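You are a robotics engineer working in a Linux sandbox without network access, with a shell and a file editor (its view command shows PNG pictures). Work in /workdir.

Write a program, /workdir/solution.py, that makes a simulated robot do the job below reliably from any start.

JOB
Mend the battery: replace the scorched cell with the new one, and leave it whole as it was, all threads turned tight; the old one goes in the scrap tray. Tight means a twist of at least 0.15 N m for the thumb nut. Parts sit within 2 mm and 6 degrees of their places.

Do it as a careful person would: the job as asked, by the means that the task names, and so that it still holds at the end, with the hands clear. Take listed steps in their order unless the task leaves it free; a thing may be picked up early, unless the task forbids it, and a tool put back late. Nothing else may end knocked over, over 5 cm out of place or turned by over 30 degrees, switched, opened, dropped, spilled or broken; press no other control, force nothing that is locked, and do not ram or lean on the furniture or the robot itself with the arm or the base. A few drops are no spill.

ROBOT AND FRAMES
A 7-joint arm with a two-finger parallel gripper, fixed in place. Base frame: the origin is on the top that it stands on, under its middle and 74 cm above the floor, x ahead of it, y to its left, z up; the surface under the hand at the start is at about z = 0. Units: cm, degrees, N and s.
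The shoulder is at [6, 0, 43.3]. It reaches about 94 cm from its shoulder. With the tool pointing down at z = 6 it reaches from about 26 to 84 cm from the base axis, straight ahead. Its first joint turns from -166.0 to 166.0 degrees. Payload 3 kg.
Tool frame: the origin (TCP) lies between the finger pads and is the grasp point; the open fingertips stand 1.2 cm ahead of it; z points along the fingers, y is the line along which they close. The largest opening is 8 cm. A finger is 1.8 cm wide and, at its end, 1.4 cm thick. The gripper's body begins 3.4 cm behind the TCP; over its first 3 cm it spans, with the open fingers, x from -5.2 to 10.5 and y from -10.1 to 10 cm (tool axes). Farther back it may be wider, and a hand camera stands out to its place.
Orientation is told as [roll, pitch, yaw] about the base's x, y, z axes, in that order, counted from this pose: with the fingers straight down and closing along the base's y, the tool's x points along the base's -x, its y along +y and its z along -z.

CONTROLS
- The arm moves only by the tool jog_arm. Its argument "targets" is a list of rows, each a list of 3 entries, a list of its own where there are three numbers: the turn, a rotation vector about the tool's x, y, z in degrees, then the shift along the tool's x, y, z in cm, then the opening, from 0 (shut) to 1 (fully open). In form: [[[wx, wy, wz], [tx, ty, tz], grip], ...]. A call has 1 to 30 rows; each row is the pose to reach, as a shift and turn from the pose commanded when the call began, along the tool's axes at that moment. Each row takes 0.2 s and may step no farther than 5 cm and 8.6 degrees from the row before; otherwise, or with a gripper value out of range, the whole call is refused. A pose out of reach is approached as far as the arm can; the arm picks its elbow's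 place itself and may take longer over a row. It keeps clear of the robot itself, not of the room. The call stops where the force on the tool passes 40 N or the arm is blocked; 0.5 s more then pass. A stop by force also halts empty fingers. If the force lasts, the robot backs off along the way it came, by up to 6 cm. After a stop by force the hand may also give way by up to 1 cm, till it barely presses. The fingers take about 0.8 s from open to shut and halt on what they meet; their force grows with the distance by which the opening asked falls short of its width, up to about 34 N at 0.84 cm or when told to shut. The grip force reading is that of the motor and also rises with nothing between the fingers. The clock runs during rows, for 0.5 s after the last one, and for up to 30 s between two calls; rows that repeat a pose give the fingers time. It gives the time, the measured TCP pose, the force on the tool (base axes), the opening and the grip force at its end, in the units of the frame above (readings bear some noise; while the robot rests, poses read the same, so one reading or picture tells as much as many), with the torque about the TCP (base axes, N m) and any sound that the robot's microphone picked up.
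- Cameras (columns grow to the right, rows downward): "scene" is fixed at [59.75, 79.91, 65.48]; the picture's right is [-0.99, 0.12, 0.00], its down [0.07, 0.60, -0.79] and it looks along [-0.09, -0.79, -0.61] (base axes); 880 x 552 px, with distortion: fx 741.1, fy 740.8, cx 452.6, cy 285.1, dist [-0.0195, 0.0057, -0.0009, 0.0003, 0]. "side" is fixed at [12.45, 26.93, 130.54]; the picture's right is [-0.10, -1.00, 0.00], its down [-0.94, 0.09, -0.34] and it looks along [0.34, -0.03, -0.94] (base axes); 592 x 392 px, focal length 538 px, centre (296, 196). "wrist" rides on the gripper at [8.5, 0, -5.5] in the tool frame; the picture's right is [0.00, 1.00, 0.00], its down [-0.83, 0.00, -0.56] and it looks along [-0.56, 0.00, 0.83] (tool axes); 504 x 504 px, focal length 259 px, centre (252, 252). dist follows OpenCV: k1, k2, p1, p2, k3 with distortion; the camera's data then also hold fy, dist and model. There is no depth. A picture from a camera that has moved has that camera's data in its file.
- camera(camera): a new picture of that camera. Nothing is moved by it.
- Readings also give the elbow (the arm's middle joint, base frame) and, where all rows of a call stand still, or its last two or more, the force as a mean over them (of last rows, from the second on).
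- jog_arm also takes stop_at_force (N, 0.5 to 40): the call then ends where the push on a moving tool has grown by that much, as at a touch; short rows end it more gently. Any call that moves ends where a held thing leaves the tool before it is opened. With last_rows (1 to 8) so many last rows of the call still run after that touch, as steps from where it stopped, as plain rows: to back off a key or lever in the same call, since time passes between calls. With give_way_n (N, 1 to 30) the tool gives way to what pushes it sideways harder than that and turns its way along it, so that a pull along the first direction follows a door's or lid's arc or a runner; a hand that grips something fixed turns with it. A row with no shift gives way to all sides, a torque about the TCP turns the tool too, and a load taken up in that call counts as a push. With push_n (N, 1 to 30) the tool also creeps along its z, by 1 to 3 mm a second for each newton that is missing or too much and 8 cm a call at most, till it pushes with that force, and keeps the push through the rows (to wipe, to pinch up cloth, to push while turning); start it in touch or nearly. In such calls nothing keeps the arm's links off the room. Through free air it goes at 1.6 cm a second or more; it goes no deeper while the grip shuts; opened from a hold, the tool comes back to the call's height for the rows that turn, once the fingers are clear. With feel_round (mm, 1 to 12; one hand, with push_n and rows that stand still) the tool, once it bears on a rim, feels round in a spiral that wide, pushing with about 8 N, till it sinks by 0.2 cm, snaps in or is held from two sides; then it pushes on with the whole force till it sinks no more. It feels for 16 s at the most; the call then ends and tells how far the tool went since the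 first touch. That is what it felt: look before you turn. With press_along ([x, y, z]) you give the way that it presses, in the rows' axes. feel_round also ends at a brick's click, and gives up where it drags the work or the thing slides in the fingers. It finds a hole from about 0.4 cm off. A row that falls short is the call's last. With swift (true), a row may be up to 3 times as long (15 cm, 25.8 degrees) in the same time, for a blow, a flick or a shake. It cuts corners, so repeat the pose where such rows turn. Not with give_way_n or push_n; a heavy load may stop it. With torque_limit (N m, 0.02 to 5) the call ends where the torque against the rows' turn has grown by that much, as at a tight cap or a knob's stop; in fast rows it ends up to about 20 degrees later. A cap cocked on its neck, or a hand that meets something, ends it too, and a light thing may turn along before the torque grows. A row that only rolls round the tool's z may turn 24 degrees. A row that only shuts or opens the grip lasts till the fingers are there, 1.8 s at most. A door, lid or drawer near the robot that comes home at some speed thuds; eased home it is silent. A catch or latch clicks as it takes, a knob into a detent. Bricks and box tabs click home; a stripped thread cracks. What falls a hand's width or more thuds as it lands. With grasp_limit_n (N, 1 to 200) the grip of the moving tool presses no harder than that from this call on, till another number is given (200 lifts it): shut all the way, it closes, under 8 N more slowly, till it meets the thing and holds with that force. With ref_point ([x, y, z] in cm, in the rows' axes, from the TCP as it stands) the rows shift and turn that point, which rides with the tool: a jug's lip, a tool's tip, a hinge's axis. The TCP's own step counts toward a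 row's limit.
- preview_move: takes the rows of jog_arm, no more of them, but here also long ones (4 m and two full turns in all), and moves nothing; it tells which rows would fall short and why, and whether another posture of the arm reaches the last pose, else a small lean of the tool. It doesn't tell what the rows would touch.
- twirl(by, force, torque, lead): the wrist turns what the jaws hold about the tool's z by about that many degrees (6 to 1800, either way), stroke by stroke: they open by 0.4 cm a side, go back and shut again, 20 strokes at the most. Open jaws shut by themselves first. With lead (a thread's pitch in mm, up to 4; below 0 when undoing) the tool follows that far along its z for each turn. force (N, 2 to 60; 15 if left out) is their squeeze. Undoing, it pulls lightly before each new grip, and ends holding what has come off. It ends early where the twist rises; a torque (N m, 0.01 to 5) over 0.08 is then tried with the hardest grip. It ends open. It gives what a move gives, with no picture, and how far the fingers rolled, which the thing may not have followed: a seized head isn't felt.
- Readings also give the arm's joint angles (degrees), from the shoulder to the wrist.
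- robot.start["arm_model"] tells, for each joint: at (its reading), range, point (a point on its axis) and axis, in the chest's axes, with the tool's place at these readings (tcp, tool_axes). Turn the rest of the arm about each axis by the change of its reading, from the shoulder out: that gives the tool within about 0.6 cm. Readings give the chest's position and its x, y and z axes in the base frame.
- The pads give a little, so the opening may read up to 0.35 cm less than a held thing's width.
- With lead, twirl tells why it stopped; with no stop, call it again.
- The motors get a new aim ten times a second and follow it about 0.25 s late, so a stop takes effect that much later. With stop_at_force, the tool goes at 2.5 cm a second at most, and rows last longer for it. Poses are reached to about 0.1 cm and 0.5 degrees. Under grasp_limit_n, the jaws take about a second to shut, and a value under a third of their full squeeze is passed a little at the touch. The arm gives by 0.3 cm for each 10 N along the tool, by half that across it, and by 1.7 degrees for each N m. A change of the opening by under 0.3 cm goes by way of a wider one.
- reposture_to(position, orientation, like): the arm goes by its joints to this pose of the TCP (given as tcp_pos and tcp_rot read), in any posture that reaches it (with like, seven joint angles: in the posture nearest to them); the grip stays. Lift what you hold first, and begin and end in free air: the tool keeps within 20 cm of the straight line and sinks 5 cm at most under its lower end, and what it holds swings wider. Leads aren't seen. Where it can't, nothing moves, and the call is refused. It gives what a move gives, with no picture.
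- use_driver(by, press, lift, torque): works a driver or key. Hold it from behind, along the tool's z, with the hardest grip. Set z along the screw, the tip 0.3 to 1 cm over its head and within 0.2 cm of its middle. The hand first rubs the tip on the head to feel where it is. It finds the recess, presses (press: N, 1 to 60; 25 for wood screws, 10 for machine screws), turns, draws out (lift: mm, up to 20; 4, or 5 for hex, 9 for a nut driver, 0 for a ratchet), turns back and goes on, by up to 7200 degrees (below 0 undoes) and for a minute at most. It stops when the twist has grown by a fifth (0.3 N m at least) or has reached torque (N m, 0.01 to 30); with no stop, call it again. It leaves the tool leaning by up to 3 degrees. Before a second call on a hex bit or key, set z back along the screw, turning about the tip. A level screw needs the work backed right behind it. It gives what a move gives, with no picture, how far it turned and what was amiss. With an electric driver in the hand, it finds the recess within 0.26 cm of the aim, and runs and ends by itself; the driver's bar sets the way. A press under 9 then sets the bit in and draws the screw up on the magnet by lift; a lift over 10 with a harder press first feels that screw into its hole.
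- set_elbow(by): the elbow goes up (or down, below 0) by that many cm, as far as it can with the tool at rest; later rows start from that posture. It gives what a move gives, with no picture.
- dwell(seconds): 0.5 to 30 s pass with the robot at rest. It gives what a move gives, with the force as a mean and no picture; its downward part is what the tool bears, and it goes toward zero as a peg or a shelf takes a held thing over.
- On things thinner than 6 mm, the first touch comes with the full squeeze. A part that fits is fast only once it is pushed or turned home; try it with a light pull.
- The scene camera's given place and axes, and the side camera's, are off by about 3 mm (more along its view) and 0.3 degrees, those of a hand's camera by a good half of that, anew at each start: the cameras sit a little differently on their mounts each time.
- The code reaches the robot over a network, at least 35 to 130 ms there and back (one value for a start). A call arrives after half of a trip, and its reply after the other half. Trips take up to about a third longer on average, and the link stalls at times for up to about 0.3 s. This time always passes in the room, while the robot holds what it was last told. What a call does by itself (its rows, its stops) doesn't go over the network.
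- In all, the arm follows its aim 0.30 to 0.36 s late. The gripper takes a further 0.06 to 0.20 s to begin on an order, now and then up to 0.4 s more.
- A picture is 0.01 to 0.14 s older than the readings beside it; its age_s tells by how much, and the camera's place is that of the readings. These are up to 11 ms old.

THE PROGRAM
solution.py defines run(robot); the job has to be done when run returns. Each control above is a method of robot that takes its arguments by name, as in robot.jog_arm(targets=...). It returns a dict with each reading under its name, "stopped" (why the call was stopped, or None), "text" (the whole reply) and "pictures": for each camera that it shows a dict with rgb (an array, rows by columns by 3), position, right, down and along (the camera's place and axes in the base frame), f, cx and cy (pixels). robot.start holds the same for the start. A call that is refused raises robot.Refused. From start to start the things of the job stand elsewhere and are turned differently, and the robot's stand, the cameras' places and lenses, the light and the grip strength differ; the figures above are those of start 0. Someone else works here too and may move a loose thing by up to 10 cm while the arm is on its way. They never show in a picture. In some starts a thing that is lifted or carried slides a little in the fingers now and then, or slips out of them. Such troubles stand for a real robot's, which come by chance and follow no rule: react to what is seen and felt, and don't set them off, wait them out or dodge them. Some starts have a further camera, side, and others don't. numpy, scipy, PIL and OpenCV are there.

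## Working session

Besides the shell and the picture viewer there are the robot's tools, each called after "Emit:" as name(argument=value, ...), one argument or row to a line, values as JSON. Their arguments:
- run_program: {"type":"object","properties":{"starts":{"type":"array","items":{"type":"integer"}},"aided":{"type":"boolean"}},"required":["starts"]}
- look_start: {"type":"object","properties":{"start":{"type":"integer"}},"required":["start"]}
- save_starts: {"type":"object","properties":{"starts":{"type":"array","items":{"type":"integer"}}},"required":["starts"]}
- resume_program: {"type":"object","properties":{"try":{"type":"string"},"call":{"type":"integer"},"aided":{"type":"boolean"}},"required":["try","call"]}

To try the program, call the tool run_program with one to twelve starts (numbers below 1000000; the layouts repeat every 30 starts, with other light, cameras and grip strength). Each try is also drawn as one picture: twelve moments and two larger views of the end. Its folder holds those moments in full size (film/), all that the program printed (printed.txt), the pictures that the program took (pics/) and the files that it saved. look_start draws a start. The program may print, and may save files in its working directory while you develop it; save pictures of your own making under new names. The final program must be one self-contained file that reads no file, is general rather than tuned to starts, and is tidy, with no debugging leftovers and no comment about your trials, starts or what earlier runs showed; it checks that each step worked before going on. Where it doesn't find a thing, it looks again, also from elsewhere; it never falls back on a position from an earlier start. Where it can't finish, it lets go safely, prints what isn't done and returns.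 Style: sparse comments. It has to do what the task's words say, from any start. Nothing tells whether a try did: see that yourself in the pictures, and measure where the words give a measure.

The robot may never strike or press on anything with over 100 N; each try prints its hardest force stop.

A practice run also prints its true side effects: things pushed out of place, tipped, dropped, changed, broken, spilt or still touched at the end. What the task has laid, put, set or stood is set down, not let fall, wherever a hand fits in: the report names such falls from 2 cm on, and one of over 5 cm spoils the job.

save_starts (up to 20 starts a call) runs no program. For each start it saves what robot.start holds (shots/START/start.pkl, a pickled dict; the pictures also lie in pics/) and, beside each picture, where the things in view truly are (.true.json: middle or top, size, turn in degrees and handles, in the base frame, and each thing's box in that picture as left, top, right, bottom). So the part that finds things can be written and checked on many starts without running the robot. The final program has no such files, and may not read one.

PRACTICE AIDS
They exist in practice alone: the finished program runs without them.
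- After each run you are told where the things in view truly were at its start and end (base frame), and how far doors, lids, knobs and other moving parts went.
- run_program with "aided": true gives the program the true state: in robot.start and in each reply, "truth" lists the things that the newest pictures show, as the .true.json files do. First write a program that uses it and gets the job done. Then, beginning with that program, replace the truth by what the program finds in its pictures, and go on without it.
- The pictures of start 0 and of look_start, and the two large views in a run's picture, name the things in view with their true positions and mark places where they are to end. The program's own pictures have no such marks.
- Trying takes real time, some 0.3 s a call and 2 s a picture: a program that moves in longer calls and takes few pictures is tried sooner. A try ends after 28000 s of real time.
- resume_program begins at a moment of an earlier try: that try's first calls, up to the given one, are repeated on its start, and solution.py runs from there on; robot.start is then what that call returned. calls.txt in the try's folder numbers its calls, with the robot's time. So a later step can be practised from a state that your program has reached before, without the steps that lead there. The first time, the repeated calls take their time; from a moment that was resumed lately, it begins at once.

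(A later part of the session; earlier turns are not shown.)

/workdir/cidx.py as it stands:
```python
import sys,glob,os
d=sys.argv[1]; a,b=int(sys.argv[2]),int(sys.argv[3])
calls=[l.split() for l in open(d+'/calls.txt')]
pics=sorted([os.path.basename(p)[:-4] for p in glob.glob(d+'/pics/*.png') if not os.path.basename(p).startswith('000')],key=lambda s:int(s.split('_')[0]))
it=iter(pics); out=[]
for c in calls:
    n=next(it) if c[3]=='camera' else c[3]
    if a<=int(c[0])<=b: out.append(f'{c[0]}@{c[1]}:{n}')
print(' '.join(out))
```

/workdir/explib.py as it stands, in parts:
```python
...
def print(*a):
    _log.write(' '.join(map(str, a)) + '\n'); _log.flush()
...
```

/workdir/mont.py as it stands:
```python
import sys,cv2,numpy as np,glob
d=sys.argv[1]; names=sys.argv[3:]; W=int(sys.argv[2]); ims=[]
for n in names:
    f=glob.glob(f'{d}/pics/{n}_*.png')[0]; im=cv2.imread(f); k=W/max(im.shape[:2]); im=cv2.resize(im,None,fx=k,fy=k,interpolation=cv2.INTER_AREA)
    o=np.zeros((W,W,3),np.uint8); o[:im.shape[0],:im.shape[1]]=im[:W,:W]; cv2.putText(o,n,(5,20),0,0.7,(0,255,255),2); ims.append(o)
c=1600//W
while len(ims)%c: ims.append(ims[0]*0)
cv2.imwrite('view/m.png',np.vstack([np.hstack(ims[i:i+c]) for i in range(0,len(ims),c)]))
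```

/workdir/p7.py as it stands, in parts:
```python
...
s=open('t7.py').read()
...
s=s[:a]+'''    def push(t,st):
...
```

```bash
cd /workdir && python3 - <<'EOF'
import json
R=[json.loads(l) for l in open('runs/036_start29016/replies.txt')]
for i in range(338,354):
    n,k,d=R[i]
    if n=='camera': continue
    t=k.get('targets'); 
    print(i,n,{a:b for a,b in k.items() if a!='targets'},len(t),[[round(x,2) for x in t[-1][0]],[round(x,2) for x in t[-1][1]],round(t[-1][2],3)])
    print('    ',d['tcp_pos'],d['tcp_rot'],'F',d['contact_force'],'T',d['wrist_torque'],'op',d['opening'],'gf',d['gripper_force'],[l for l in d['text'].split('\n') if not l.startswith(('time', 'tcp_', 'contact_f', 'wrist_t', 'opening', 'gripper_f', 'joint', 'elbow', 'chest', 'mean f'))])
EOF
python3 cidx.py runs/036_start29016 324 357
```

```text
338 jog_arm {'stop_at_force': 6} 1 [[0.0, 0.0, 0.0], [-0.0, 0.0, 0.25], 0.0]
     [59.7, 25.07, 9.77] [-0.7, 0.0, 45.1] F [0.1, 0.0, -0.2] T [0.02, 0.02, 0.04] op 3.7 gf 43.1 []
339 jog_arm {'stop_at_force': 5} 11 [[0.0, 0.0, 0.0], [-0.0, 0.01, 1.2], 0.0]
     [59.72, 25.13, 9.43] [-0.7, 0.1, 45.1] F [-0.1, -0.6, 0.3] T [-0.1, 0.05, -0.01] op 3.7 gf 43.1 ["stopped in row 7: the force on the tool changed by as much as was asked; the commanded pose now lies on the row's line, as far along as the tool got"]
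340 jog_arm {} 1 [[0.0, 0.0, 0.0], [0.0, 0.0, 0.0], 0.625]
     [59.71, 25.15, 9.42] [-0.7, 0.1, 45.1] F [-0.3, 1.4, -0.2] T [0.03, 0.0, 0.0] op 5.01 gf 0.1 []
341 jog_arm {'stop_at_force': 6} 6 [[0.0, -0.0, 0.0], [0.0, -0.0, -2.5], 0.625]
     [59.69, 25.14, 11.79] [-0.7, 0.1, 45.1] F [0.5, -0.9, -0.5] T [-0.04, 0.02, 0.0] op 5.01 gf 0.1 []
342 jog_arm {} 4 [[-0.0, -0.0, 0.0], [0.0, -0.03, -2.57], 0.625]
     [59.52, 25.13, 14.37] [-0.7, 0.1, 45.1] F [0.4, 0.2, -1.2] T [0.0, 0.02, 0.02] op 5.01 gf 0.1 []
343 jog_arm {} 4 [[-0.0, -0.0, 0.0], [0.0, -0.01, -1.0], 0.625]
     [59.72, 25.11, 15.4] [-0.7, 0.1, 45.1] F [0.9, -0.3, -0.4] T [-0.01, 0.02, -0.02] op 5.01 gf 0.1 []
344 jog_arm {} 15 [[-0.47, -0.63, -89.84], [0.06, -0.09, 0.0], 0.625]
     [59.58, 24.82, 15.4] [0.7, -0.3, 122.6] F [-10.7, -0.8, 1.3] T [-0.06, 0.26, -11.08] op 7.99 gf 43.5 []
346 jog_arm {} 15 [[0.0, 0.0, 90.0], [0.0, 0.0, 0.0], 0.625]
     [59.69, 25.12, 15.53] [0.0, 0.2, 89.5] F [0.6, 0.4, -0.3] T [-0.02, -0.01, 0.0] op 5.02 gf 0.1 ['stopped in row 9: the held thing left the tool; the commanded pose is now the measured one']
347 jog_arm {'stop_at_force': 6} 6 [[0.0, -0.0, -0.0], [0.01, 0.0, -2.5], 0.625]
     [59.67, 25.0, 17.99] [0.0, 0.1, 89.5] F [-0.7, 0.4, -0.2] T [-0.01, 0.01, 0.01] op 5.02 gf 0.1 []
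348 jog_arm {} 20 [[-0.23, -0.1, 134.56], [0.03, -0.04, 0.0], 0.625]
     [59.79, 25.02, 18.0] [0.1, 0.2, -44.9] F [-0.3, 0.0, 0.6] T [0.01, 0.0, 0.0] op 5.02 gf 0.1 []
349 jog_arm {} 4 [[0.0, 0.0, 0.0], [0.0, 0.0, 3.53], 0.625]
     [60.04, 25.03, 16.16] [-0.1, 0.2, -45.1] F [-8.7, -6.3, 35.9] T [-0.28, 0.47, -0.11] op 5.04 gf 0.8 []
351 jog_arm {} 15 [[-0.0, -0.0, -90.0], [0.0, 0.0, 0.0], 0.625]
     [60.21, 25.78, 16.04] [1.0, -1.4, 44.6] F [4.5, 9.2, 27.6] T [0.6, 0.48, -0.37] op 5.05 gf 2.5 []
353 jog_arm {} 6 [[0.0, 0.0, 0.0], [-9.0, 0.0, 0.0], 0.625]
     [66.09, 31.57, 14.35] [0.0, -0.1, 45.0] F [0.2, 0.7, 0.4] T [-0.04, 0.0, -0.02] op 5.02 gf 0.1 []
324@790.2:342_wrist 325@791.8:jog_arm 326@791.8:344_wrist 327@794.6:jog_arm 328@797.5:jog_arm 329@797.6:347_wrist 330@799.5:jog_arm 331@802.8:jog_arm 332@802.9:350_wrist 333@804.8:jog_arm 334@805.9:jog_arm 335@807.0:jog_arm 336@808.0:jog_arm 337@810.5:jog_arm 338@811.4:jog_arm 339@813.4:jog_arm 340@814.5:jog_arm 341@816.3:jog_arm 342@817.8:jog_arm 343@819.4:jog_arm 344@823.0:jog_arm 345@823.1:364_wrist 346@825.5:jog_arm 347@827.3:jog_arm 348@832.1:jog_arm 349@833.6:jog_arm 350@833.6:369_wrist 351@837.4:jog_arm 352@837.4:371_wrist 353@839.4:jog_arm 354@839.4:373_wrist 355@843.5:jog_arm 356@843.6:375_wrist 357@843.7:376_scene
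```

```bash
cd /workdir && python3 mont.py runs/036_start29016 400 342 347 350 364 369 371 373 376; ls runs/036_start29016/film; python3 - <<'EOF'
import cv2,glob
im=cv2.imread(glob.glob('/workdir/runs/036_start29016/film/*819s.png')[0]); print(im.shape)
h,w=im.shape[:2]
cv2.imwrite('/workdir/view/c.png',cv2.resize(im[int(h*.35):int(h*.85),int(w*.3):int(w*.7)],None,fx=2.5,fy=2.5,interpolation=cv2.INTER_CUBIC))
EOF
```

```text
00_0s.png
01_46s.png
02_279s.png
03_494s.png
04_601s.png
05_819s.png
06_1007s.png
07_1054s.png
08_1254s.png
09_1407s.png
10_1504s.png
11_1632s.png
(400, 640, 3)
```

View /workdir/view/m.png

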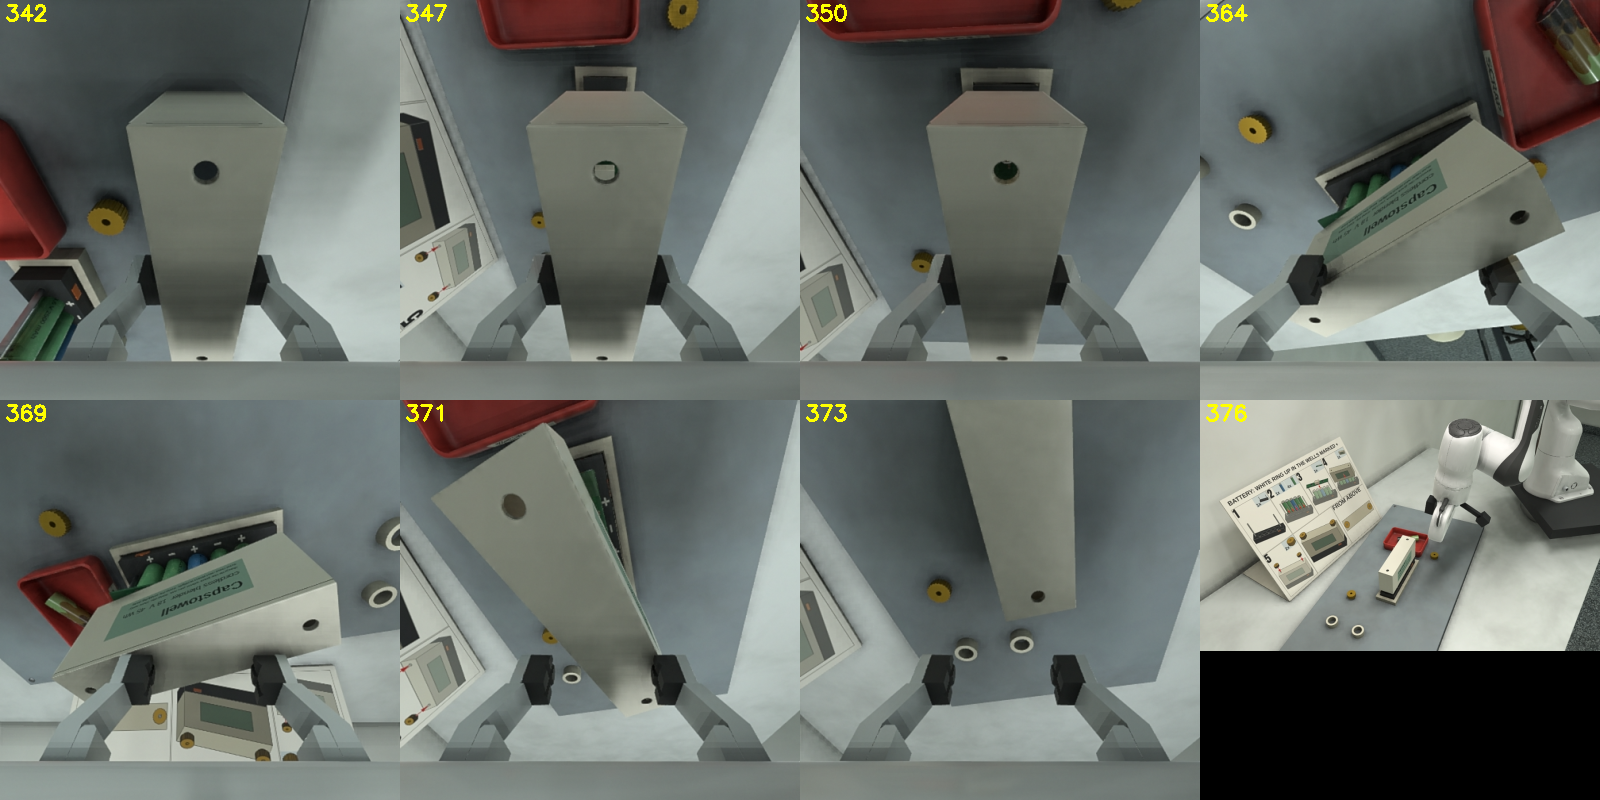

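View /workdir/view/c.png

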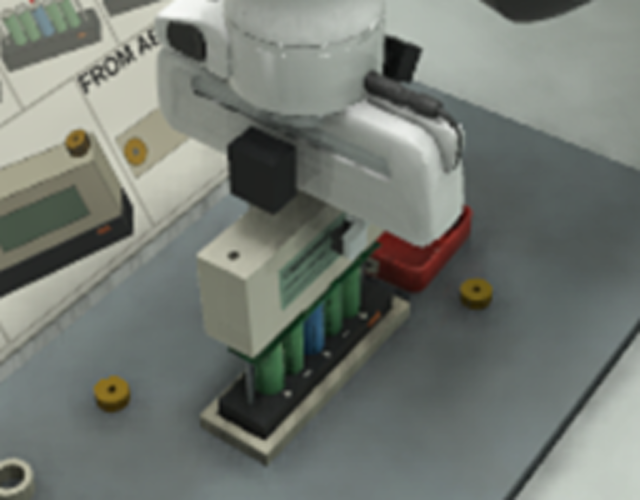

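```bash
cd /workdir && cat > probe.py <<'EOF'
def run(robot):
    def show(o): print(o["time"], o["tcp_pos"], o["contact_force"], o["opening"], o["gripper_force"], o["stopped"])
    show(robot.start)
    robot.camera(camera="wrist")
    show(robot.jog_arm(targets=[[[0,0,0],[0,0,0],0.625]]))
    robot.camera(camera="wrist")
    show(robot.jog_arm(targets=[[[0,0,0],[0,0,-2.5*(i+1)/6],0.625] for i in range(6)], stop_at_force=6))
    robot.camera(camera="wrist")
    show(robot.jog_arm(targets=[[[0,0,0],[0,0,-2.57*s],0.625] for s in (0.25,0.85,1,1)]))
    robot.camera(camera="wrist")
    robot.camera(camera="scene")
EOF
cp probe.py solution.py
```

```text
(no output)
```

Emit:
resume_program(
  try="036_start29016",
  call=339,
)

```text
start 29016: the program ran to its end; ended at 818 s after 8 calls; force stops 0; side effects: pack cover is still touched; pack cover does not stay where it was left; picture: runs/037_start29016/film.png
truly, at the start (base frame, cm): new cell middle [61.1, 34.4, 4.7], turned -6.0 degrees; pack cover middle [59.8, 25.1, 7.0], turned -135.0 degrees; thumb nut middle [64.1, 29.5, 11.0], turned -135.0 degrees; thumb nut middle [55.4, 20.7, 11.0], turned -135.0 degrees; pack scrap top [52.5, 12.7, 1.8], turned 138.0 degrees; cell holder middle [59.8, 25.1, 6.3], turned -135.0 degrees; scrap tray middle [52.5, 12.7, 2.7], turned 138.0 degrees; grey work board middle [59.8, 25.1, 1.4], turned -135.0 degrees
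truly, at the end (base frame, cm): battery cell middle [62.7, 28.1, 5.1], turned -135.0 degrees; battery cell middle [61.2, 26.6, 5.1], turned -135.0 degrees; new cell middle [59.7, 25.0, 5.1], turned -35.0 degrees; battery cell middle [58.2, 23.6, 5.1], turned -135.0 degrees; battery cell middle [56.7, 22.0, 5.1], turned -135.0 degrees; contact plate middle [59.7, 25.0, 9.0], turned -135.0 degrees; pack cover middle [59.9, 24.8, 12.1], turned -135.0 degrees; thumb nut middle [73.0, 26.0, 2.1], turned 123.0 degrees; thumb nut middle [47.0, 20.8, 2.1], turned -56.0 degrees; pack scrap top [52.5, 12.7, 1.8], turned 138.0 degrees; cell holder middle [59.7, 25.1, 6.3], turned -135.0 degrees; grey work board middle [59.7, 25.1, 1.4], turned -135.0 degrees; scrap tray middle [52.5, 12.7, 2.7], turned 138.0 degrees; leaflet middle [79.5, 5.3, 13.3], turned -135.0 degrees
813.4 [59.72, 25.12, 9.44] [0.0, 0.0, 0.6] 3.71 42.8 stopped in row 7: the force on the tool changed by as much as was asked; the commanded pose now lies on the row's line, as far along as the tool got
814.5 [59.71, 25.14, 9.43] [-1.2, 0.5, 0.1] 5.0 0.1 None
816.4 [59.67, 25.14, 11.79] [0.9, 0.1, -0.4] 5.01 0.0 None
818.0 [59.46, 25.19, 14.43] [1.0, 0.0, -0.5] 5.01 0.0 None
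```

```bash
cd /workdir && cp final_033.py solution.py; ls runs/037*/pics | grep png
```

```text
369_wrist.png
371_wrist.png
373_wrist.png
375_wrist.png
376_scene.png
```

```bash
cd /workdir && python3 mont.py runs/037_start29016 800 369 371 373 375
```

```text
(no output)
```

View /workdir/view/m.png

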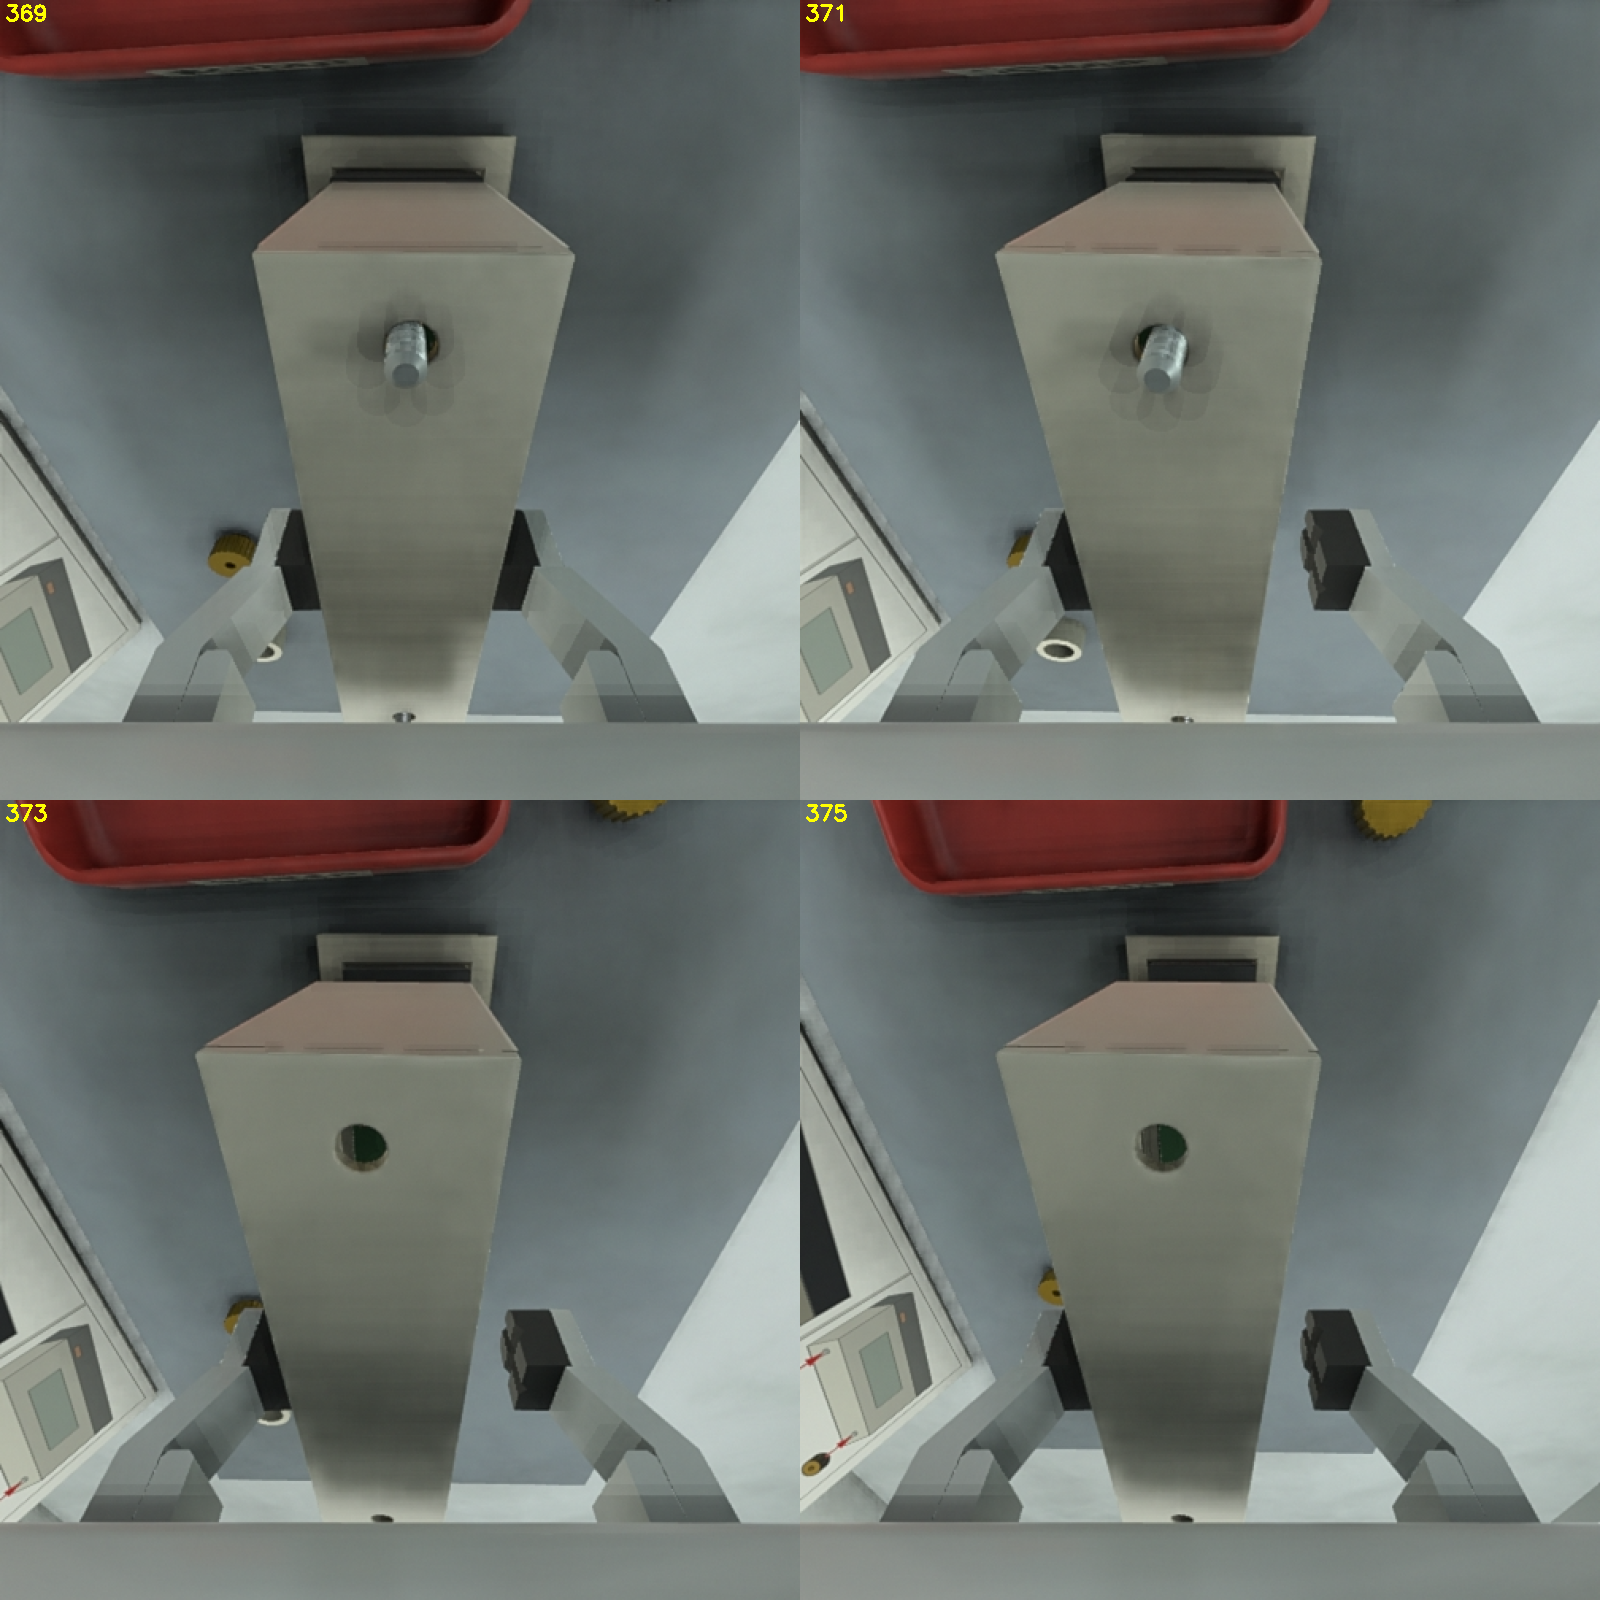

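```bash
cd /workdir && python3 - <<'EOF'
import json,glob,re
out=[]
for f in sorted(glob.glob('runs/*/replies.txt')):
    try: R=[json.loads(l) for l in open(f)]
    except Exception as e: continue
    g=[]
    for i in range(1,len(R)):
        n,k,d=R[i]
        if n=='jog_arm' and len(k['targets'])==1 and k['targets'][0][2]==0 and not any(k['targets'][0][1]) or (n=='jog_arm' and len(k['targets'])==1 and k['targets'][0][2]==0 and max(map(abs,k['targets'][0][1]))<1e-6):
            if 3.3<d['opening']<4:
                later=[r[2]['opening'] for r in R[i+1:i+9] if r[0]=='jog_arm']
                g.append((d['opening'],later[1] if len(later)>1 else None)); gf=d['gripper_force']
    if g: out.append((gf,f[5:-12],g))
for o in sorted(out): print(o[0],o[1].replace('_start',':'),' '.join(f'{a}/{b}' for a,b in o[2]),end=' | ')
EOF
grep -n "grasp_limit" src/*.py; sed -n 75,197p solution.py | grep -n -i -A14 "def hand_shape\|\"cover\""
```

```text
30.6 030:409 3.74/3.74 3.71/3.71 | 30.7 020:22 3.73/3.68 3.73/3.73 3.75/0.02 3.74/3.74 3.74/3.74 3.73/3.73 3.75/3.75 3.75/3.75 3.74/3.74 3.74/3.74 3.72/3.72 3.72/3.72 3.73/3.73 | 31.0 021:22 3.75/3.75 | 31.0 022:22 3.75/3.75 | 31.0 023:22 3.75/3.75 | 31.2 029:279 3.73/3.74 | 31.5 012:8 3.73/3.73 3.71/3.71 | 31.7 018:23 3.74/0.0 | 31.9 015:14 3.73/3.73 | 32.0 020:8 3.73/3.76 | 32.0 027:44 3.73/3.73 3.71/3.71 | 32.1 017:14 3.73/3.73 3.72/3.72 | 32.2 015:10 3.71/3.71 3.73/3.73 | 32.4 018:28 3.74/3.74 3.73/3.73 3.72/3.72 | 32.5 015:2 3.73/3.73 3.75/3.75 | 33.4 027:36 3.74/3.74 3.72/3.72 | 33.7 015:0 3.73/3.73 3.75/3.75 | 33.7 030:565 3.74/3.74 3.73/3.73 | 33.8 012:5 3.75/3.75 3.72/3.72 | 33.8 030:503 3.7/3.7 3.73/3.73 | 34.0 017:11 3.74/3.74 3.73/3.73 | 34.0 027:52 3.75/3.75 3.73/3.73 | 34.4 015:11 3.75/3.75 | 34.6 020:0 3.71/3.71 3.73/3.73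 3.72/3.72 3.69/3.69 3.74/3.74 3.72/3.72 3.74/3.74 3.72/3.72 3.74/3.74 3.74/3.74 3.73/3.73 3.72/3.72 3.72/3.72 3.71/3.71 3.71/3.71 3.73/3.73 3.72/3.72 3.73/3.73 | 34.8 027:46 3.68/3.68 3.71/3.71 | 34.9 018:24 3.75/3.75 | 34.9 027:59 3.75/3.75 3.74/3.74 | 34.9 032:10215 3.73/3.73 | 35.0 017:16 3.75/3.75 3.71/3.71 | 35.9 030:534 3.74/3.74 3.74/3.72 | 36.1 018:25 3.73/3.73 | 36.3 027:40 3.71/3.71 3.74/3.74 | 36.3 030:658 3.75/3.75 3.72/3.72 | 36.6 026:25 3.72/3.72 | 36.7 030:627 3.72/3.72 3.74/3.74 | 36.8 020:12 3.75/4.34 3.73/3.73 3.72/3.72 | 37.0 017:13 3.74/3.74 3.72/3.72 | 37.0 030:440 3.75/3.75 3.73/3.73 | 37.2 015:12 3.73/3.73 3.76/3.76 | 37.7 015:4 3.75/3.75 3.75/3.75 | 37.8 020:4 3.73/3.73 3.74/3.74 3.72/3.72 | 37.9 030:471 3.75/3.75 3.73/3.73 | 38.1 015:17 3.74/3.74 3.73/3.73 | 38.3 018:21 3.73/3.73 | 38.4 027:41 3.73/3.73 3.71/3.71 | 38.5 027:42 3.75/3.75 3.76/3.76 | 38.6 017:15 3.73/3.73 3.74/3.74 | 38.8 018:19 3.74/3.74 3.76/3.76 | 39.0 020:6 3.74/3.74 3.74/3.74 | 39.1 036:40003 3.74/3.74 3.73/3.73 | 39.3 012:6 3.73/3.73 | 39.9 036:41007 3.74/3.74 3.74/3.74 | 40.3 027:37 3.72/3.72 3.7/3.7 | 40.8 018:29 3.71/3.71 | 40.8 030:378 3.71/3.71 3.73/3.73 | 40.9 017:18 3.74/3.74 3.72/3.72 | 41.0 015:7 3.71/3.71 3.73/3.73 | 41.6 018:26 3.73/0.0 | 41.8 020:3 3.71/3.71 3.72/3.72 | 41.9 036:42021 3.73/3.73 3.74/3.73 | 42.2 012:3 3.73/3.73 | 42.6 027:43 3.71/3.71 3.73/3.73 | 43.1 012:9 3.71/3.71 | 43.2 036:29016 3.72/3.72 3.7/3.7 | 43.9 030:596 3.74/3.74 3.75/3.75 | 44.1 012:1 3.74/3.74 3.73/3.73 | 44.4 020:1 3.71/4.32 3.73/3.73 3.71/3.71 | 44.8 032:315 3.71/3.71 | 28:    "cover": [box((0, 0, 0), (7.42, 1.89, 3.25), "beige")],
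29-    "nut": [rod((0, 0, 0.235), 1.145, 0.475, "gold"), rod((0, 0, -0.475), 0.6, 0.235, "gold")],
30-    "ring": [rod((0, 0, 0), 1.45, 0.7, "beige")],
31-    "tray": [box((0, 0, -1.1), (5.7, 3.95, 0.2), "red")]
32-    + [box((0, s * 4.1, 0), (5.7, 0.15, 1.3), "red") for s in (-1, 1)]
33-    + [box((s * 5.85, 0, 0), (0.15, 3.95, 1.3), "red") for s in (-1, 1)],
34-}
35-HOLES = {
36-    "nut": [((0, 0, s * 0.71), 0.27) for s in (-1, 1)],
37-    "plate": [((s * STUD_X, 0, 0.03), 0.33) for s in (-1, 1)],
38:    "cover": [((s * STUD_X, 0, 3.25), 0.33) for s in (-1, 1)],
39-}
40-
41-
42:def hand_shape(opening):
43-    fingers = [box((0, s * (opening / 2 + y), z), half) for s in (-1, 1) for y, z, half in (
44-        (0.7, 0.1, (0.92, 0.7, 1.1)), (1.15, -1.6, (1.05, 0.85, 0.7)), (1.45, -3.0, (1.1, 1.35, 0.8)))]
45-    return fingers + [box((0, 0, -7), (2.3, 10.3, 3.6)), box((-4, 0, -6.3), (1.4, 1.8, 2.4)),
46-                      box((9.2, 0, -6.6), (2.0, 1.5, 2.1)), box((5, 0, -8.3), (3, 0.8, 1.4)),
47-                      box((0, 0, -17), (4.8, 4.8, 6.5)), box((0, -6, -13.5), (4.5, 3.5, 2.5))]
48-
49-
50-def hull_points(solid):
51-    if solid.round:
52-        return solid.at + np.vstack([circle(16) + Z, circle(16) - Z]) * solid.half
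53-    return solid.at + CORNERS * solid.half
54-
55-
56-@lru_cache(None)
```

```bash
cd /workdir && sed -n 767,1147p solution.py
```

```text
# ---------------------------------------------------------------- what is where

SEAT = {"nut": 11.01, "cover": 7.05, "plate": 8.44, "new cell": 5.05, "old cell": 5.05, "cell": 5.05}
LEAST_PATCH = {"nut": 0.8, "cover": 12, "plate": 2.5, "new cell": 1.2, "old cell": 2.5, "ring": 2, "tray": 12}
ROUND = ("nut", "new cell", "old cell", "ring")
# The ways in which a part can rest, as its own direction that then points up.
RESTS = {
    "nut": [Z, -Z, X, -X, 0.66 * X + 0.75 * Z, 0.66 * -X + 0.75 * Z],
    "cover": [Z, -Z, Y, -Y, X, -X],
    "plate": [Z, -Z, 0.94 * Y + 0.33 * -Z, 0.94 * -Y + 0.33 * -Z],
    "new cell": [Z, X],
    "old cell": [Z, X],
    "tray": [Z],
}
FLAT, FREE = (0.5, 0.5, 0.001, 0.001, 0.001, 4), (0.5, 0.5, 0.5, 6, 6, 6)
BOARD_POINTS = np.array([(x, y, BOARD_TOP) for x in np.arange(-30, 31, 1.5) for y in np.arange(-15, 16, 1.5)])
OVER_ALL, OVER_PACK = 33.0, 14.5


def resting(thing, level=BOARD_TOP):
    return moved(thing.pose, (level - thing.bottom()) * Z)


def with_up(up):
    """The turn that makes a part's direction point up."""
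    return pose(turn=180 * Y if up[2] < -0.999 else swing(up, Z))


def tilt(thing):
    return angle(thing.pose[:3, 2], Z)


def size(thing):
    return thing.solids[0].half.max()


def headroom(thing):
    """A height at which the hand clears a fallen thing, however it lies."""
    return 7 + 2 * size(thing)


def least_quality(thing):
    """The share of its edges that must show for a fit to count; the charred cell shows few."""
    return 0.28 if thing.kind == "old cell" else 0.45


class Bench:
    """The things on the work board, as far as the cameras tell."""

    def __init__(self, arm):
        self.arm = arm
        self.fixed_cameras = [name for name in arm.robot.start["pictures"] if name != "wrist"]
        self.forget()

    def forget(self):
        self.errors, self.whites, self.polarity = {}, {}, 1
        self.things, self.loose, self.lost = [], [], []
        self.frame = self.leaflet = self.held = self.in_hand = None

    def others(self, *left_out):
        return [t for t in self.things if t not in left_out and t not in self.lost]

    def evidence(self, thing, pictures):
        return Evidence(thing.kind, pictures, self.others(thing) + [self.leaflet])

    def spot(self, x, y, z):
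        return apply(self.frame, (x, y, z))

    def on_board(self, points, margin=0.0):
        return (abs(apply(inverse(self.frame), points)[..., :2]) < BOARD_HALF - margin).all(-1)

    def ground(self, points, margin=0.0):
        return BOARD_TOP * self.on_board(points, margin)

    def in_range(self, point):
        before_leaflet = self.front * apply(inverse(self.frame), point)[1] > -BOARD_HALF[1] - 2
        return before_leaflet and self.on_board(point, -25) and 22 < norm((point - SHOULDER)[:2]) < 100

    def in_tray(self, point):
        return (abs(apply(inverse(self.tray.pose), point)[:2]) < (5.4, 3.7)).all()

    def look(self, camera="wrist"):
        picture = self.arm.picture(camera)
        picture.pose = picture.given @ self.errors.get(camera, np.eye(4))
        if self.frame is not None:
            picture.balance(apply(self.frame, BOARD_POINTS), self.things)
            picture.white[:2] = self.whites.setdefault(camera, picture.white[:2])
        return picture

    def look_from(self, at, yaw):
        self.travel(tool_pose(within_reach(at), yaw))
        return self.look()

    def look_at(self, at, height, yaw):
        """A list with a wrist picture of a point from about this height and side, if the hand gets there."""
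        for z, turn in itertools.product((height, height + 4, height + 9, height + 16), (0, 25, -25)):
            back = 0.6 * (z + 5.5 - at[2]) - 8.5
            tool = tool_pose(within_reach(apply(pose(at, (yaw + turn) * Z), (-back, 0, z - at[2]))), yaw + turn)
            if self.reaches(tool) and self.hand_fits(tool, self.arm.opening, margin=1.5):
                self.travel(tool)
                return [self.look()]
        return []

    def look_on(self):
        return [self.look(camera) for camera in self.fixed_cameras]

    # -- clearance

    def gap(self, thing, left_out=()):
        """The room around a thing. A full hand cannot search, so lost things then count where they were last seen."""
        points = np.vstack([t.points() for t in self.others(self.held, *left_out) + (self.lost if self.held else [])])
        return thing.distance(points[norm(points - thing.at, axis=1) < 19])

    def stands_free(self, thing):
        return tilt(thing) < 7 and thing.bottom() < BOARD_TOP + 0.2 and self.gap(thing, [thing]) > 0.9

    def clears_ground(self, tool, opening):
        hand = hand_shape(opening)
        fingers, body = (Thing("hand", tool, part).corners() for part in (hand[:6], hand[6:]))
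        return ((fingers[:, 2] - self.ground(fingers, -0.5)).min() > 0.08
                and (body[:, 2] - self.ground(body, -4.0)).min() > 0.5 and self.leaflet.distance(body) > 1)

    def hand_fits(self, tool, opening, target=None, margin=0.4):
        hand = hand_shape(opening)
        return (self.clears_ground(tool, opening) and self.gap(Thing("hand", tool, hand[6:]), [target]) > margin + 0.2
                and self.gap(Thing("hand", tool, hand[:6]), [target]) > margin)

    def reaches(self, tool):
        """Whether the arm can take the pose with its wrist clear of everything."""
        yaw, lean = yaw_and_lean(tool)
        joints = self.arm.posture(tool) if abs(yaw - middle_yaw(tool[:3, 3])) < YAW_RANGE else None
        if joints is None or norm(lean) < 15:
            return joints is not None
        return all(link.bottom() > BOARD_TOP + 2.5 and self.leaflet.distance(link.corners()) > 2
                   and self.gap(link) > 2.5 for link in self.arm.links(joints)[:4])

    def can_lower(self, tool, opening, target, margin=0.4):
        return (all(21.5 < wrist_reach(at_height(tool, z)) < 70.5 for z in (tool[2, 3], 12, 19))
                and all(self.hand_fits(backed(tool, by), opening, target, margin) for by in (0, 2, 4, 6))
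                and self.reaches(tool) and self.reaches(at_height(tool, 16)))

    def travel(self, tool):
        """Goes up as far as needed, across, and down to the pose."""
        arm = self.arm
        arm.untwist()
        level = max(arm.aim[2, 3], tool[2, 3])
        if self.frame is not None:
            far, turn = span_between(arm.aim, tool)
            way = blend(arm.aim, tool, np.linspace(0, 1, int(far / 1.5 + turn / 8) + 2))
            while level < 30 and not all(self.passes(at_height(t, level)) for t in way):
                level += 1
        for target in (at_height(arm.aim, level), at_height(tool, level), tool):
            far, turn = span_between(arm.aim, target)
            if far > 0.02 or turn > 0.1:
                arm.move(target)
                arm.raise_elbow()

    def passes(self, tool):
        if self.held:
            load = self.held.posed(tool @ self.in_hand)
            if load.bottom() < BOARD_TOP + 0.6 or self.gap(load) < 1.0:
                return False
        return self.hand_fits(tool, self.arm.opening, margin=1.2)

    # -- the first look

    def sight_pack(self, pictures):
        """The pose of a beige box with a gold nut on either end, standing on the grey board."""
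        nuts, covers = Evidence("nut", pictures, []), Evidence("cover", pictures, [])
        blobs = [blob for blob in nuts.blobs(SEAT["nut"] + 0.3, 1.8) if blob[0] < 9]
        best, found = 0.72, None
        for (_, a, picture, _), (_, b, other, _) in itertools.combinations(blobs, 2):
            if picture is not other or abs(norm(a - b) - 2 * STUD_X) > 0.9:
                continue
            middle = (a + b) / 2 * (1, 1, 0)
            along = (a - b) * np.sign(np.cos(np.radians(bearing(a - b) - middle_yaw(middle))))
            frame = pose(middle, bearing(along) * Z)
            around = apply(frame, BOARD_POINTS)
            around = around[picture.shows(around, [], 0)]
            if len(around) > 100:
                tint = sample(picture.tint, picture.project(around)[None])[0, :, :2]
                plain = np.mean(norm(tint - np.median(tint, 0), axis=1) < 0.05)
                merit = min(plain + 0.1, covers.share(frame @ pose(SEAT["cover"] * Z)))
                if merit > best:
                    best, found = merit, frame
        return found

    def find_pack(self):
        arm = self.arm
        arm.jaws(FULL_OPENING)
        arm.move(at_height(arm.aim, max(OVER_ALL, arm.aim[2, 3])))
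        for heading in (None, 20, -25, 65, -70, 110):
            if heading is not None:
                self.travel(tool_pose(apply(pose(SHOULDER, heading * Z), (42, 0, -3)), heading))
            rough = self.sight_pack(self.look_on() + [self.look()])
            for x, turn in () if rough is None else ((-5, 0), (3, 0), (0, 60), (-12, 0)):
                picture = self.look_from(apply(rough, (x, 0, OVER_ALL)), bearing(rough[:3, 0]) + turn)
                frame = self.sight_pack([picture])
                if frame is not None:
                    return frame
        raise Failure("the battery was not found")

    def lay_out(self, frame):
        self.frame, self.yaw = frame, bearing(frame[:3, 0])
        self.jig, self.holder = Thing("jig", frame), Thing("holder", frame)
        self.cover = Thing("cover", frame @ pose(SEAT["cover"] * Z))
        self.nuts = [Thing("nut", frame @ pose((x, 0, SEAT["nut"]))) for x in (-STUD_X, STUD_X)]
        self.things = [self.jig, self.holder, self.cover] + self.nuts
        # The leaflet leans back from the board's long edge and faces the scene camera.
        self.front = np.sign(apply(inverse(frame), self.arm.robot.start["pictures"]["scene"]["position"])[1])
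        self.leaflet = Thing("leaflet", frame @ pose(-17.8 * self.front * Y, 26 * self.front * X),
                             [box((0, -3 * self.front, 16), (28, 3, 16))])
        return self.things

    def survey(self):
        """Finds everything, and the cameras' errors on their mounts, from views all round the pack."""
        self.forget()
        first_views = self.look_on()
        rough = self.find_pack()
        self.lay_out(rough)
        views = [self.look()]
        for x, y, z, turn in ((0, 0, 16, 0), (0, -3, 15, -90), (0, 0, 27, -90), (0, 0, 27, 90), (0, 3, 15, 90),
                              (0, 0, 16, 155), (8, 0, 14.5, 0), (13, 0, 24, 0)):
            views.append(self.look_from(self.spot(x, y, z), self.yaw + turn))

        def build(x):
            return self.lay_out(rough @ pose((x[0], x[1], 0), x[2] * Z)), pose(x[3:6], x[6:])

        x, quality = fit_edges(views, build, [1, 1, 3] + [0.25] * 6, spans=(14, 9, 5, 2.5, 2))
        if quality < 0.55:
            raise Setback("the battery does not look as it should")
        _, self.errors["wrist"] = build(x)
        for view in views:
            view.pose = view.given @ self.errors["wrist"]
        self.travel(tool_pose(within_reach(self.spot(-12, 8 * self.front, 28)), self.yaw))
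        views.append(self.look())
        for camera, first, view in zip(self.fixed_cameras, first_views, self.look_on()):
            first.balance(apply(self.frame, BOARD_POINTS), self.things)
            x, _ = fit_edges([first, view], lambda x: (self.things, pose(turn=x)), [0.5] * 3, spans=(10, 6, 3, 2))
            self.errors[camera] = pose(turn=x)
            view.pose = view.given @ self.errors[camera]
            views.append(view)
        self.tray, self.new_cell = Thing("tray", self.frame), Thing("new cell", self.frame)
        for thing in (self.tray, self.new_cell):
            self.things.append(thing)
            self.lose(thing)
        self.recheck(views)
        for _ in range(4):
            ring = Thing("ring", self.frame)
            if not self.spot_upright(ring, self.evidence(ring, views)):
                break
            self.things.append(ring)
        self.find_lost()

    # -- keeping track

    def spot_upright(self, thing, evidence, to_beat=0.0):
        """Moves the thing to where the pictures show it standing on the board, if they do."""
        height = BOARD_TOP + (thing.solids[0].half[2] if thing.kind != "tray" else 1.3)
        tried, found = [], False
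        for _, at, _, _ in evidence.blobs(height, LEAST_PATCH[thing.kind]):
            if len(tried) == 4 or not self.on_board(at, -2) or any(norm(at - t) < 1.5 for t in tried):
                continue
            tried.append(at)
            seeds = [resting(thing.posed(pose(at, (bearing(thing.pose[:3, 0]) + turn) * Z)))
                     for turn in ((0,) if thing.kind in ROUND else range(-80, 90, 20))]
            score, place = evidence.climb(max(seeds, key=evidence.score), ON_LEVEL[:2 if thing.kind in ROUND else 3])
            if score > to_beat + LEAST_PATCH[thing.kind] and evidence.share(place) > 0.65:
                to_beat, thing.pose, found = score, place, True
        return found

    def recheck(self, pictures):
        """Follows loose things that are no longer where they were; says whether any were."""
        changed = False
        for thing in self.loose:
            if thing is self.held:
                continue
            evidence = self.evidence(thing, pictures)
            pro, contra = (0, 0) if thing in self.lost else evidence.count(thing.pose).sum(0)
            if thing is self.tray and pro > contra:
                score, place = evidence.climb(thing.pose, ON_LEVEL)
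                if score > 1.04 * (pro - 0.8 * contra) + 8:
                    thing.pose, changed = place, True
                    pro, contra = evidence.count(place).sum(0)
            if pro > 3 * contra + LEAST_PATCH[thing.kind]:
                continue
            if thing in (self.tray, self.new_cell) and thing.pose[2, 2] > 0.99 and self.spot_upright(
                    thing, evidence, max(0, pro - 0.8 * contra)):
                self.lost = [t for t in self.lost if t is not thing]
                changed = True
            elif contra > 1.5 * pro + 2 * LEAST_PATCH[thing.kind]:
                self.lost.append(thing)
                changed = True
        return changed

    def glimpse_lost(self, pictures):
        """Notes roughly where lost things show; says whether that is anywhere new."""
        evidence = {thing: self.evidence(thing, pictures) for thing in self.lost}
        return any([self.spot_upright(thing, e, max(0, e.score(thing.pose))) for thing, e in evidence.items()])

    def lose(self, thing):
        for group in (self.loose, self.lost):
            if thing not in group:
                group.append(thing)

    def release(self, thing):
        """Stops keeping track of a thing."""
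        self.loose, self.lost = ([t for t in group if t is not thing] for group in (self.loose, self.lost))

    def find_lost(self):
        for thing in sorted(self.lost, key=headroom, reverse=True):
            self.search(thing)

    def search(self, thing):
        """Looks for a thing that has fallen or been moved: where it last was, then all over the table."""
        self.arm.jaws(FULL_OPENING)
        sweep = [self.spot(x, y * self.front, 0) for x, y in ((-18, 0), (0, 0), (18, 0), (18, 20), (-8, 20), (-34, 0))]
        least = LEAST_PATCH[thing.kind]
        for turn in (0, 50):
            tried = []
            for at in [thing.at * (1, 1, 0)] + sweep:
                pictures = self.look_at(at, 28, self.yaw + 2 * turn) + self.look_on()
                places = [near for area, near, _, _ in self.evidence(thing, pictures).blobs(3.0, least)
                          if area < 20 * least and self.in_range(near)]
                places.sort(key=lambda near: norm(near - at) + 25 * (not self.on_board(near, -2)))
                for near in itertools.islice((p for p in places if all(norm(p - t) > 4 for t in tried)), 2):
                    tried.append(near)
                    if self.examine(thing, near, pictures, turn):
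                        self.lost.remove(thing)
                        return
        raise Failure(f"the {thing.kind} was not found")

    def examine(self, thing, near, overview, turn):
        """Takes close pictures from several sides and works out from them how the thing lies."""
        at = self.evidence(thing, overview).centre(near)
        height = max(headroom(thing), 20 if at is None or not self.on_board(at, -4) else at[2] + 7)
        at, pictures = near if at is None else at, []
        for side in (-75, 15, 105):
            pictures += self.look_at(at, height, self.yaw + side + turn)
        return self.locate(thing, at, pictures + [p for p in overview if p.eye[2] > 50][:1])

    def locate(self, thing, near, pictures):
        evidence, others = self.evidence(thing, pictures), self.others(thing)
        at = evidence.centre(near)
        if at is None:
            return False
        fits, level = [(0, 0, thing.pose)], self.ground(at)
        if thing is not self.tray and self.tray not in self.lost and self.in_tray(at):
            level = TRAY_FLOOR
        for up, (spread, moves) in itertools.product(RESTS[thing.kind], ((FLAT, ON_LEVEL), (FREE, ANY_WAY))):
            yaws = [0] if thing.kind in ROUND and abs(up[2]) == 1 else range(-90, 90, 10)
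            seeds = [pose(at, yaw * Z) @ with_up(up) for yaw in yaws]
            seed = max((resting(thing.posed(s), level) if spread is FLAT else s for s in seeds), key=evidence.score)
            heading = (seed @ inverse(with_up(up)))[:3, :3]
            _, place = evidence.climb(seed, [(heading @ shift, heading @ turn) for shift, turn in moves])
            place, quality = refine(thing.posed(place), pictures, others, spread)
            lying = thing.posed(place)
            propped = self.gap(lying, [thing]) < 0.5 or np.ptp(self.ground(lying.corners())) > 0
            sunk = min(t.distance(lying.points()) for t in others if t is not self.cover) < -0.4
            if (spread is FLAT or propped) and (thing is self.cover or not sunk):
                fits.append((evidence.score(place), quality + 0.08 * (spread is FLAT) + 0.02 * up[2], place))
        most = max(LEAST_PATCH[thing.kind], *(score for score, _, _ in fits))
        score, quality, place = max(fits, key=lambda fit: fit[0] / most + fit[1])
        if score < 3 * LEAST_PATCH[thing.kind] or evidence.share(place) < 0.65 or quality < least_quality(thing):
            return False
        if thing.kind not in ROUND and place[:3, 0] @ thing.pose[:3, 0] < 0:
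            place = place @ pose(turn=180 * Z)
        thing.pose = place
        if thing.kind == "new cell":
            self.find_plus_end(thing, pictures)
        return True

    def find_plus_end(self, cell, pictures):
        """Makes the cell's own z point to the end that must be on top in the pack."""
        if 45 < tilt(cell) < 135:
            pictures = [picture for end in (-1, 1) for picture in self.look_at(
                apply(cell.pose, 7 * end * Z), cell.at[2] + 5, bearing(-end * cell.pose[:3, 2]))]
        if self.polarity * (white_ring(cell, pictures, -1) - white_ring(cell, pictures, 1)) > 0:
            cell.pose = cell.pose @ pose(turn=180 * X)
```

```bash
cd /workdir && cat > probe_base.py <<'EOF'
import numpy as np
class P:
    def __init__(s, robot): s.r = robot; s.g = 0.0
    def mid(s):
        im = np.asarray(s.r.camera(camera="wrist")["pictures"]["wrist"]["rgb"], float)
        row = (im[175:200, :, 0] - im[175:200, :, 2]).mean(0) / im[175:200, :, 1].mean(0)
        th = (row[245:260].mean() + np.percentile(row, 25)) / 2
        a = b = 252
        while a > 0 and row[a] > th: a -= 1
        while b < 503 and row[b] > th: b += 1
        return (a + b) / 2 - 252, b - a
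    def jaws(s, w, **k):
        s.g = w / 8; o = s.r.jog_arm(targets=[[[0,0,0],[0,0,0],s.g]], **k); return o["time"], o["opening"], o["gripper_force"], o["contact_force"]
    def go(s, w, t, n=3, **k):
        o = s.r.jog_arm(targets=[[[x*(i+1)/n for x in w],[x*(i+1)/n for x in t],s.g] for i in range(n)], **k)
        return o["tcp_pos"], o["contact_force"], o["wrist_torque"], o["stopped"] and o["stopped"][:20]
EOF
cat probe_base.py - > solution.py <<'EOF'
def run(robot):
    p = P(robot)
    print("held", p.mid())
    print("open", p.jaws(4.6), p.mid())
    print("shut light", p.jaws(0, grasp_limit_n=6), p.mid())
    print("open", p.jaws(4.6), p.mid())
    print("shut 20", p.jaws(0, grasp_limit_n=20), p.mid())
    print("open", p.jaws(4.6), p.mid())
    for _ in range(3):
        print("shut full", p.jaws(0, grasp_limit_n=200), p.mid())
        print("open", p.jaws(4.6), p.mid())
    print("down", p.go((0,0,0),(0,0,1.0), 8, stop_at_force=15), p.mid())
    print("up", p.go((0,0,0),(0,0,-1.0), 4, stop_at_force=15), p.mid())
    print("x", p.go((0,0,0),(1.0,0,0), 8, stop_at_force=4), p.mid())
    print("up", p.go((0,0,0),(0,0,-1.0), 4, stop_at_force=15), p.mid())
EOF
```

```text
(no output)
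```

Emit:
resume_program(
  try="036_start29016",
  call=339,
)

```text
start 29016: the program ran to its end; ended at 838 s after 31 calls; force stops 0; side effects: none; picture: runs/038_start29016/film.png
truly, at the start (base frame, cm): new cell middle [61.1, 34.4, 4.7], turned -6.0 degrees; pack cover middle [59.8, 25.1, 7.0], turned -135.0 degrees; thumb nut middle [64.1, 29.5, 11.0], turned -135.0 degrees; thumb nut middle [55.4, 20.7, 11.0], turned -135.0 degrees; pack scrap top [52.5, 12.7, 1.8], turned 138.0 degrees; cell holder middle [59.8, 25.1, 6.3], turned -135.0 degrees; scrap tray middle [52.5, 12.7, 2.7], turned 138.0 degrees; grey work board middle [59.8, 25.1, 1.4], turned -135.0 degrees
truly, at the end (base frame, cm): contact plate middle [59.7, 25.1, 9.0], turned -135.0 degrees; pack cover middle [59.8, 25.2, 7.0], turned -135.0 degrees; thumb nut middle [73.0, 26.0, 2.1], turned 123.0 degrees; thumb nut middle [47.0, 20.8, 2.1], turned -56.0 degrees; cell holder middle [59.7, 25.1, 6.3], turned -135.0 degrees; grey work board middle [59.7, 25.1, 1.4], turned -135.0 degrees; scrap tray middle [52.5, 12.7, 2.7], turned 138.0 degrees; leaflet middle [79.5, 5.3, 13.3], turned -135.0 degrees
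held (7.5, 195)
open (814.8, 4.6, 0.1, [-0.3, 0.4, -0.2]) (-15.0, 198)
shut light (816.9, 3.76, 4.8, [0.1, 0.2, -1.0]) (7.0, 198)
open (818.6, 4.56, 0.2, [1.0, 0.6, -0.4]) (5.0, 196)
shut 20 (820.2, 3.74, 16.8, [1.1, 0.1, -0.1]) (8.0, 196)
open (821.3, 4.68, 0.1, [-0.1, 1.0, -0.2]) (7.5, 197)
shut full (823.0, 3.69, 42.9, [-0.6, -0.2, -0.2]) (8.0, 196)
open (824.1, 4.6, 0.1, [0.2, 0.6, -0.3]) (5.0, 196)
shut full (826.1, 3.72, 43.1, [0.1, -0.6, 0.8]) (7.5, 197)
open (827.2, 4.61, 0.0, [-0.4, -0.8, -0.1]) (5.0, 196)
shut full (829.0, 3.72, 42.8, [0.3, -0.5, 0.5]) (7.5, 197)
open (830.3, 4.61, 0.1, [-0.8, 0.1, 0.8]) (4.5, 197)
down ([59.66, 25.02, 8.41], [-0.8, -0.5, -0.8], [-0.01, 0.0, 0.03], None) (8.5, 241)
up ([59.65, 25.04, 9.36], [-0.8, 0.4, -0.7], [0.02, 0.0, -0.01], None) (6.5, 199)
x ([58.99, 24.36, 9.45], [-0.2, 0.5, -0.9], [0.02, 0.03, -0.03], None) (3.5, 155)
up ([58.9, 24.39, 10.45], [0.1, 0.3, -0.3], [0.02, 0.01, 0.02], None) (2.0, 150)
```

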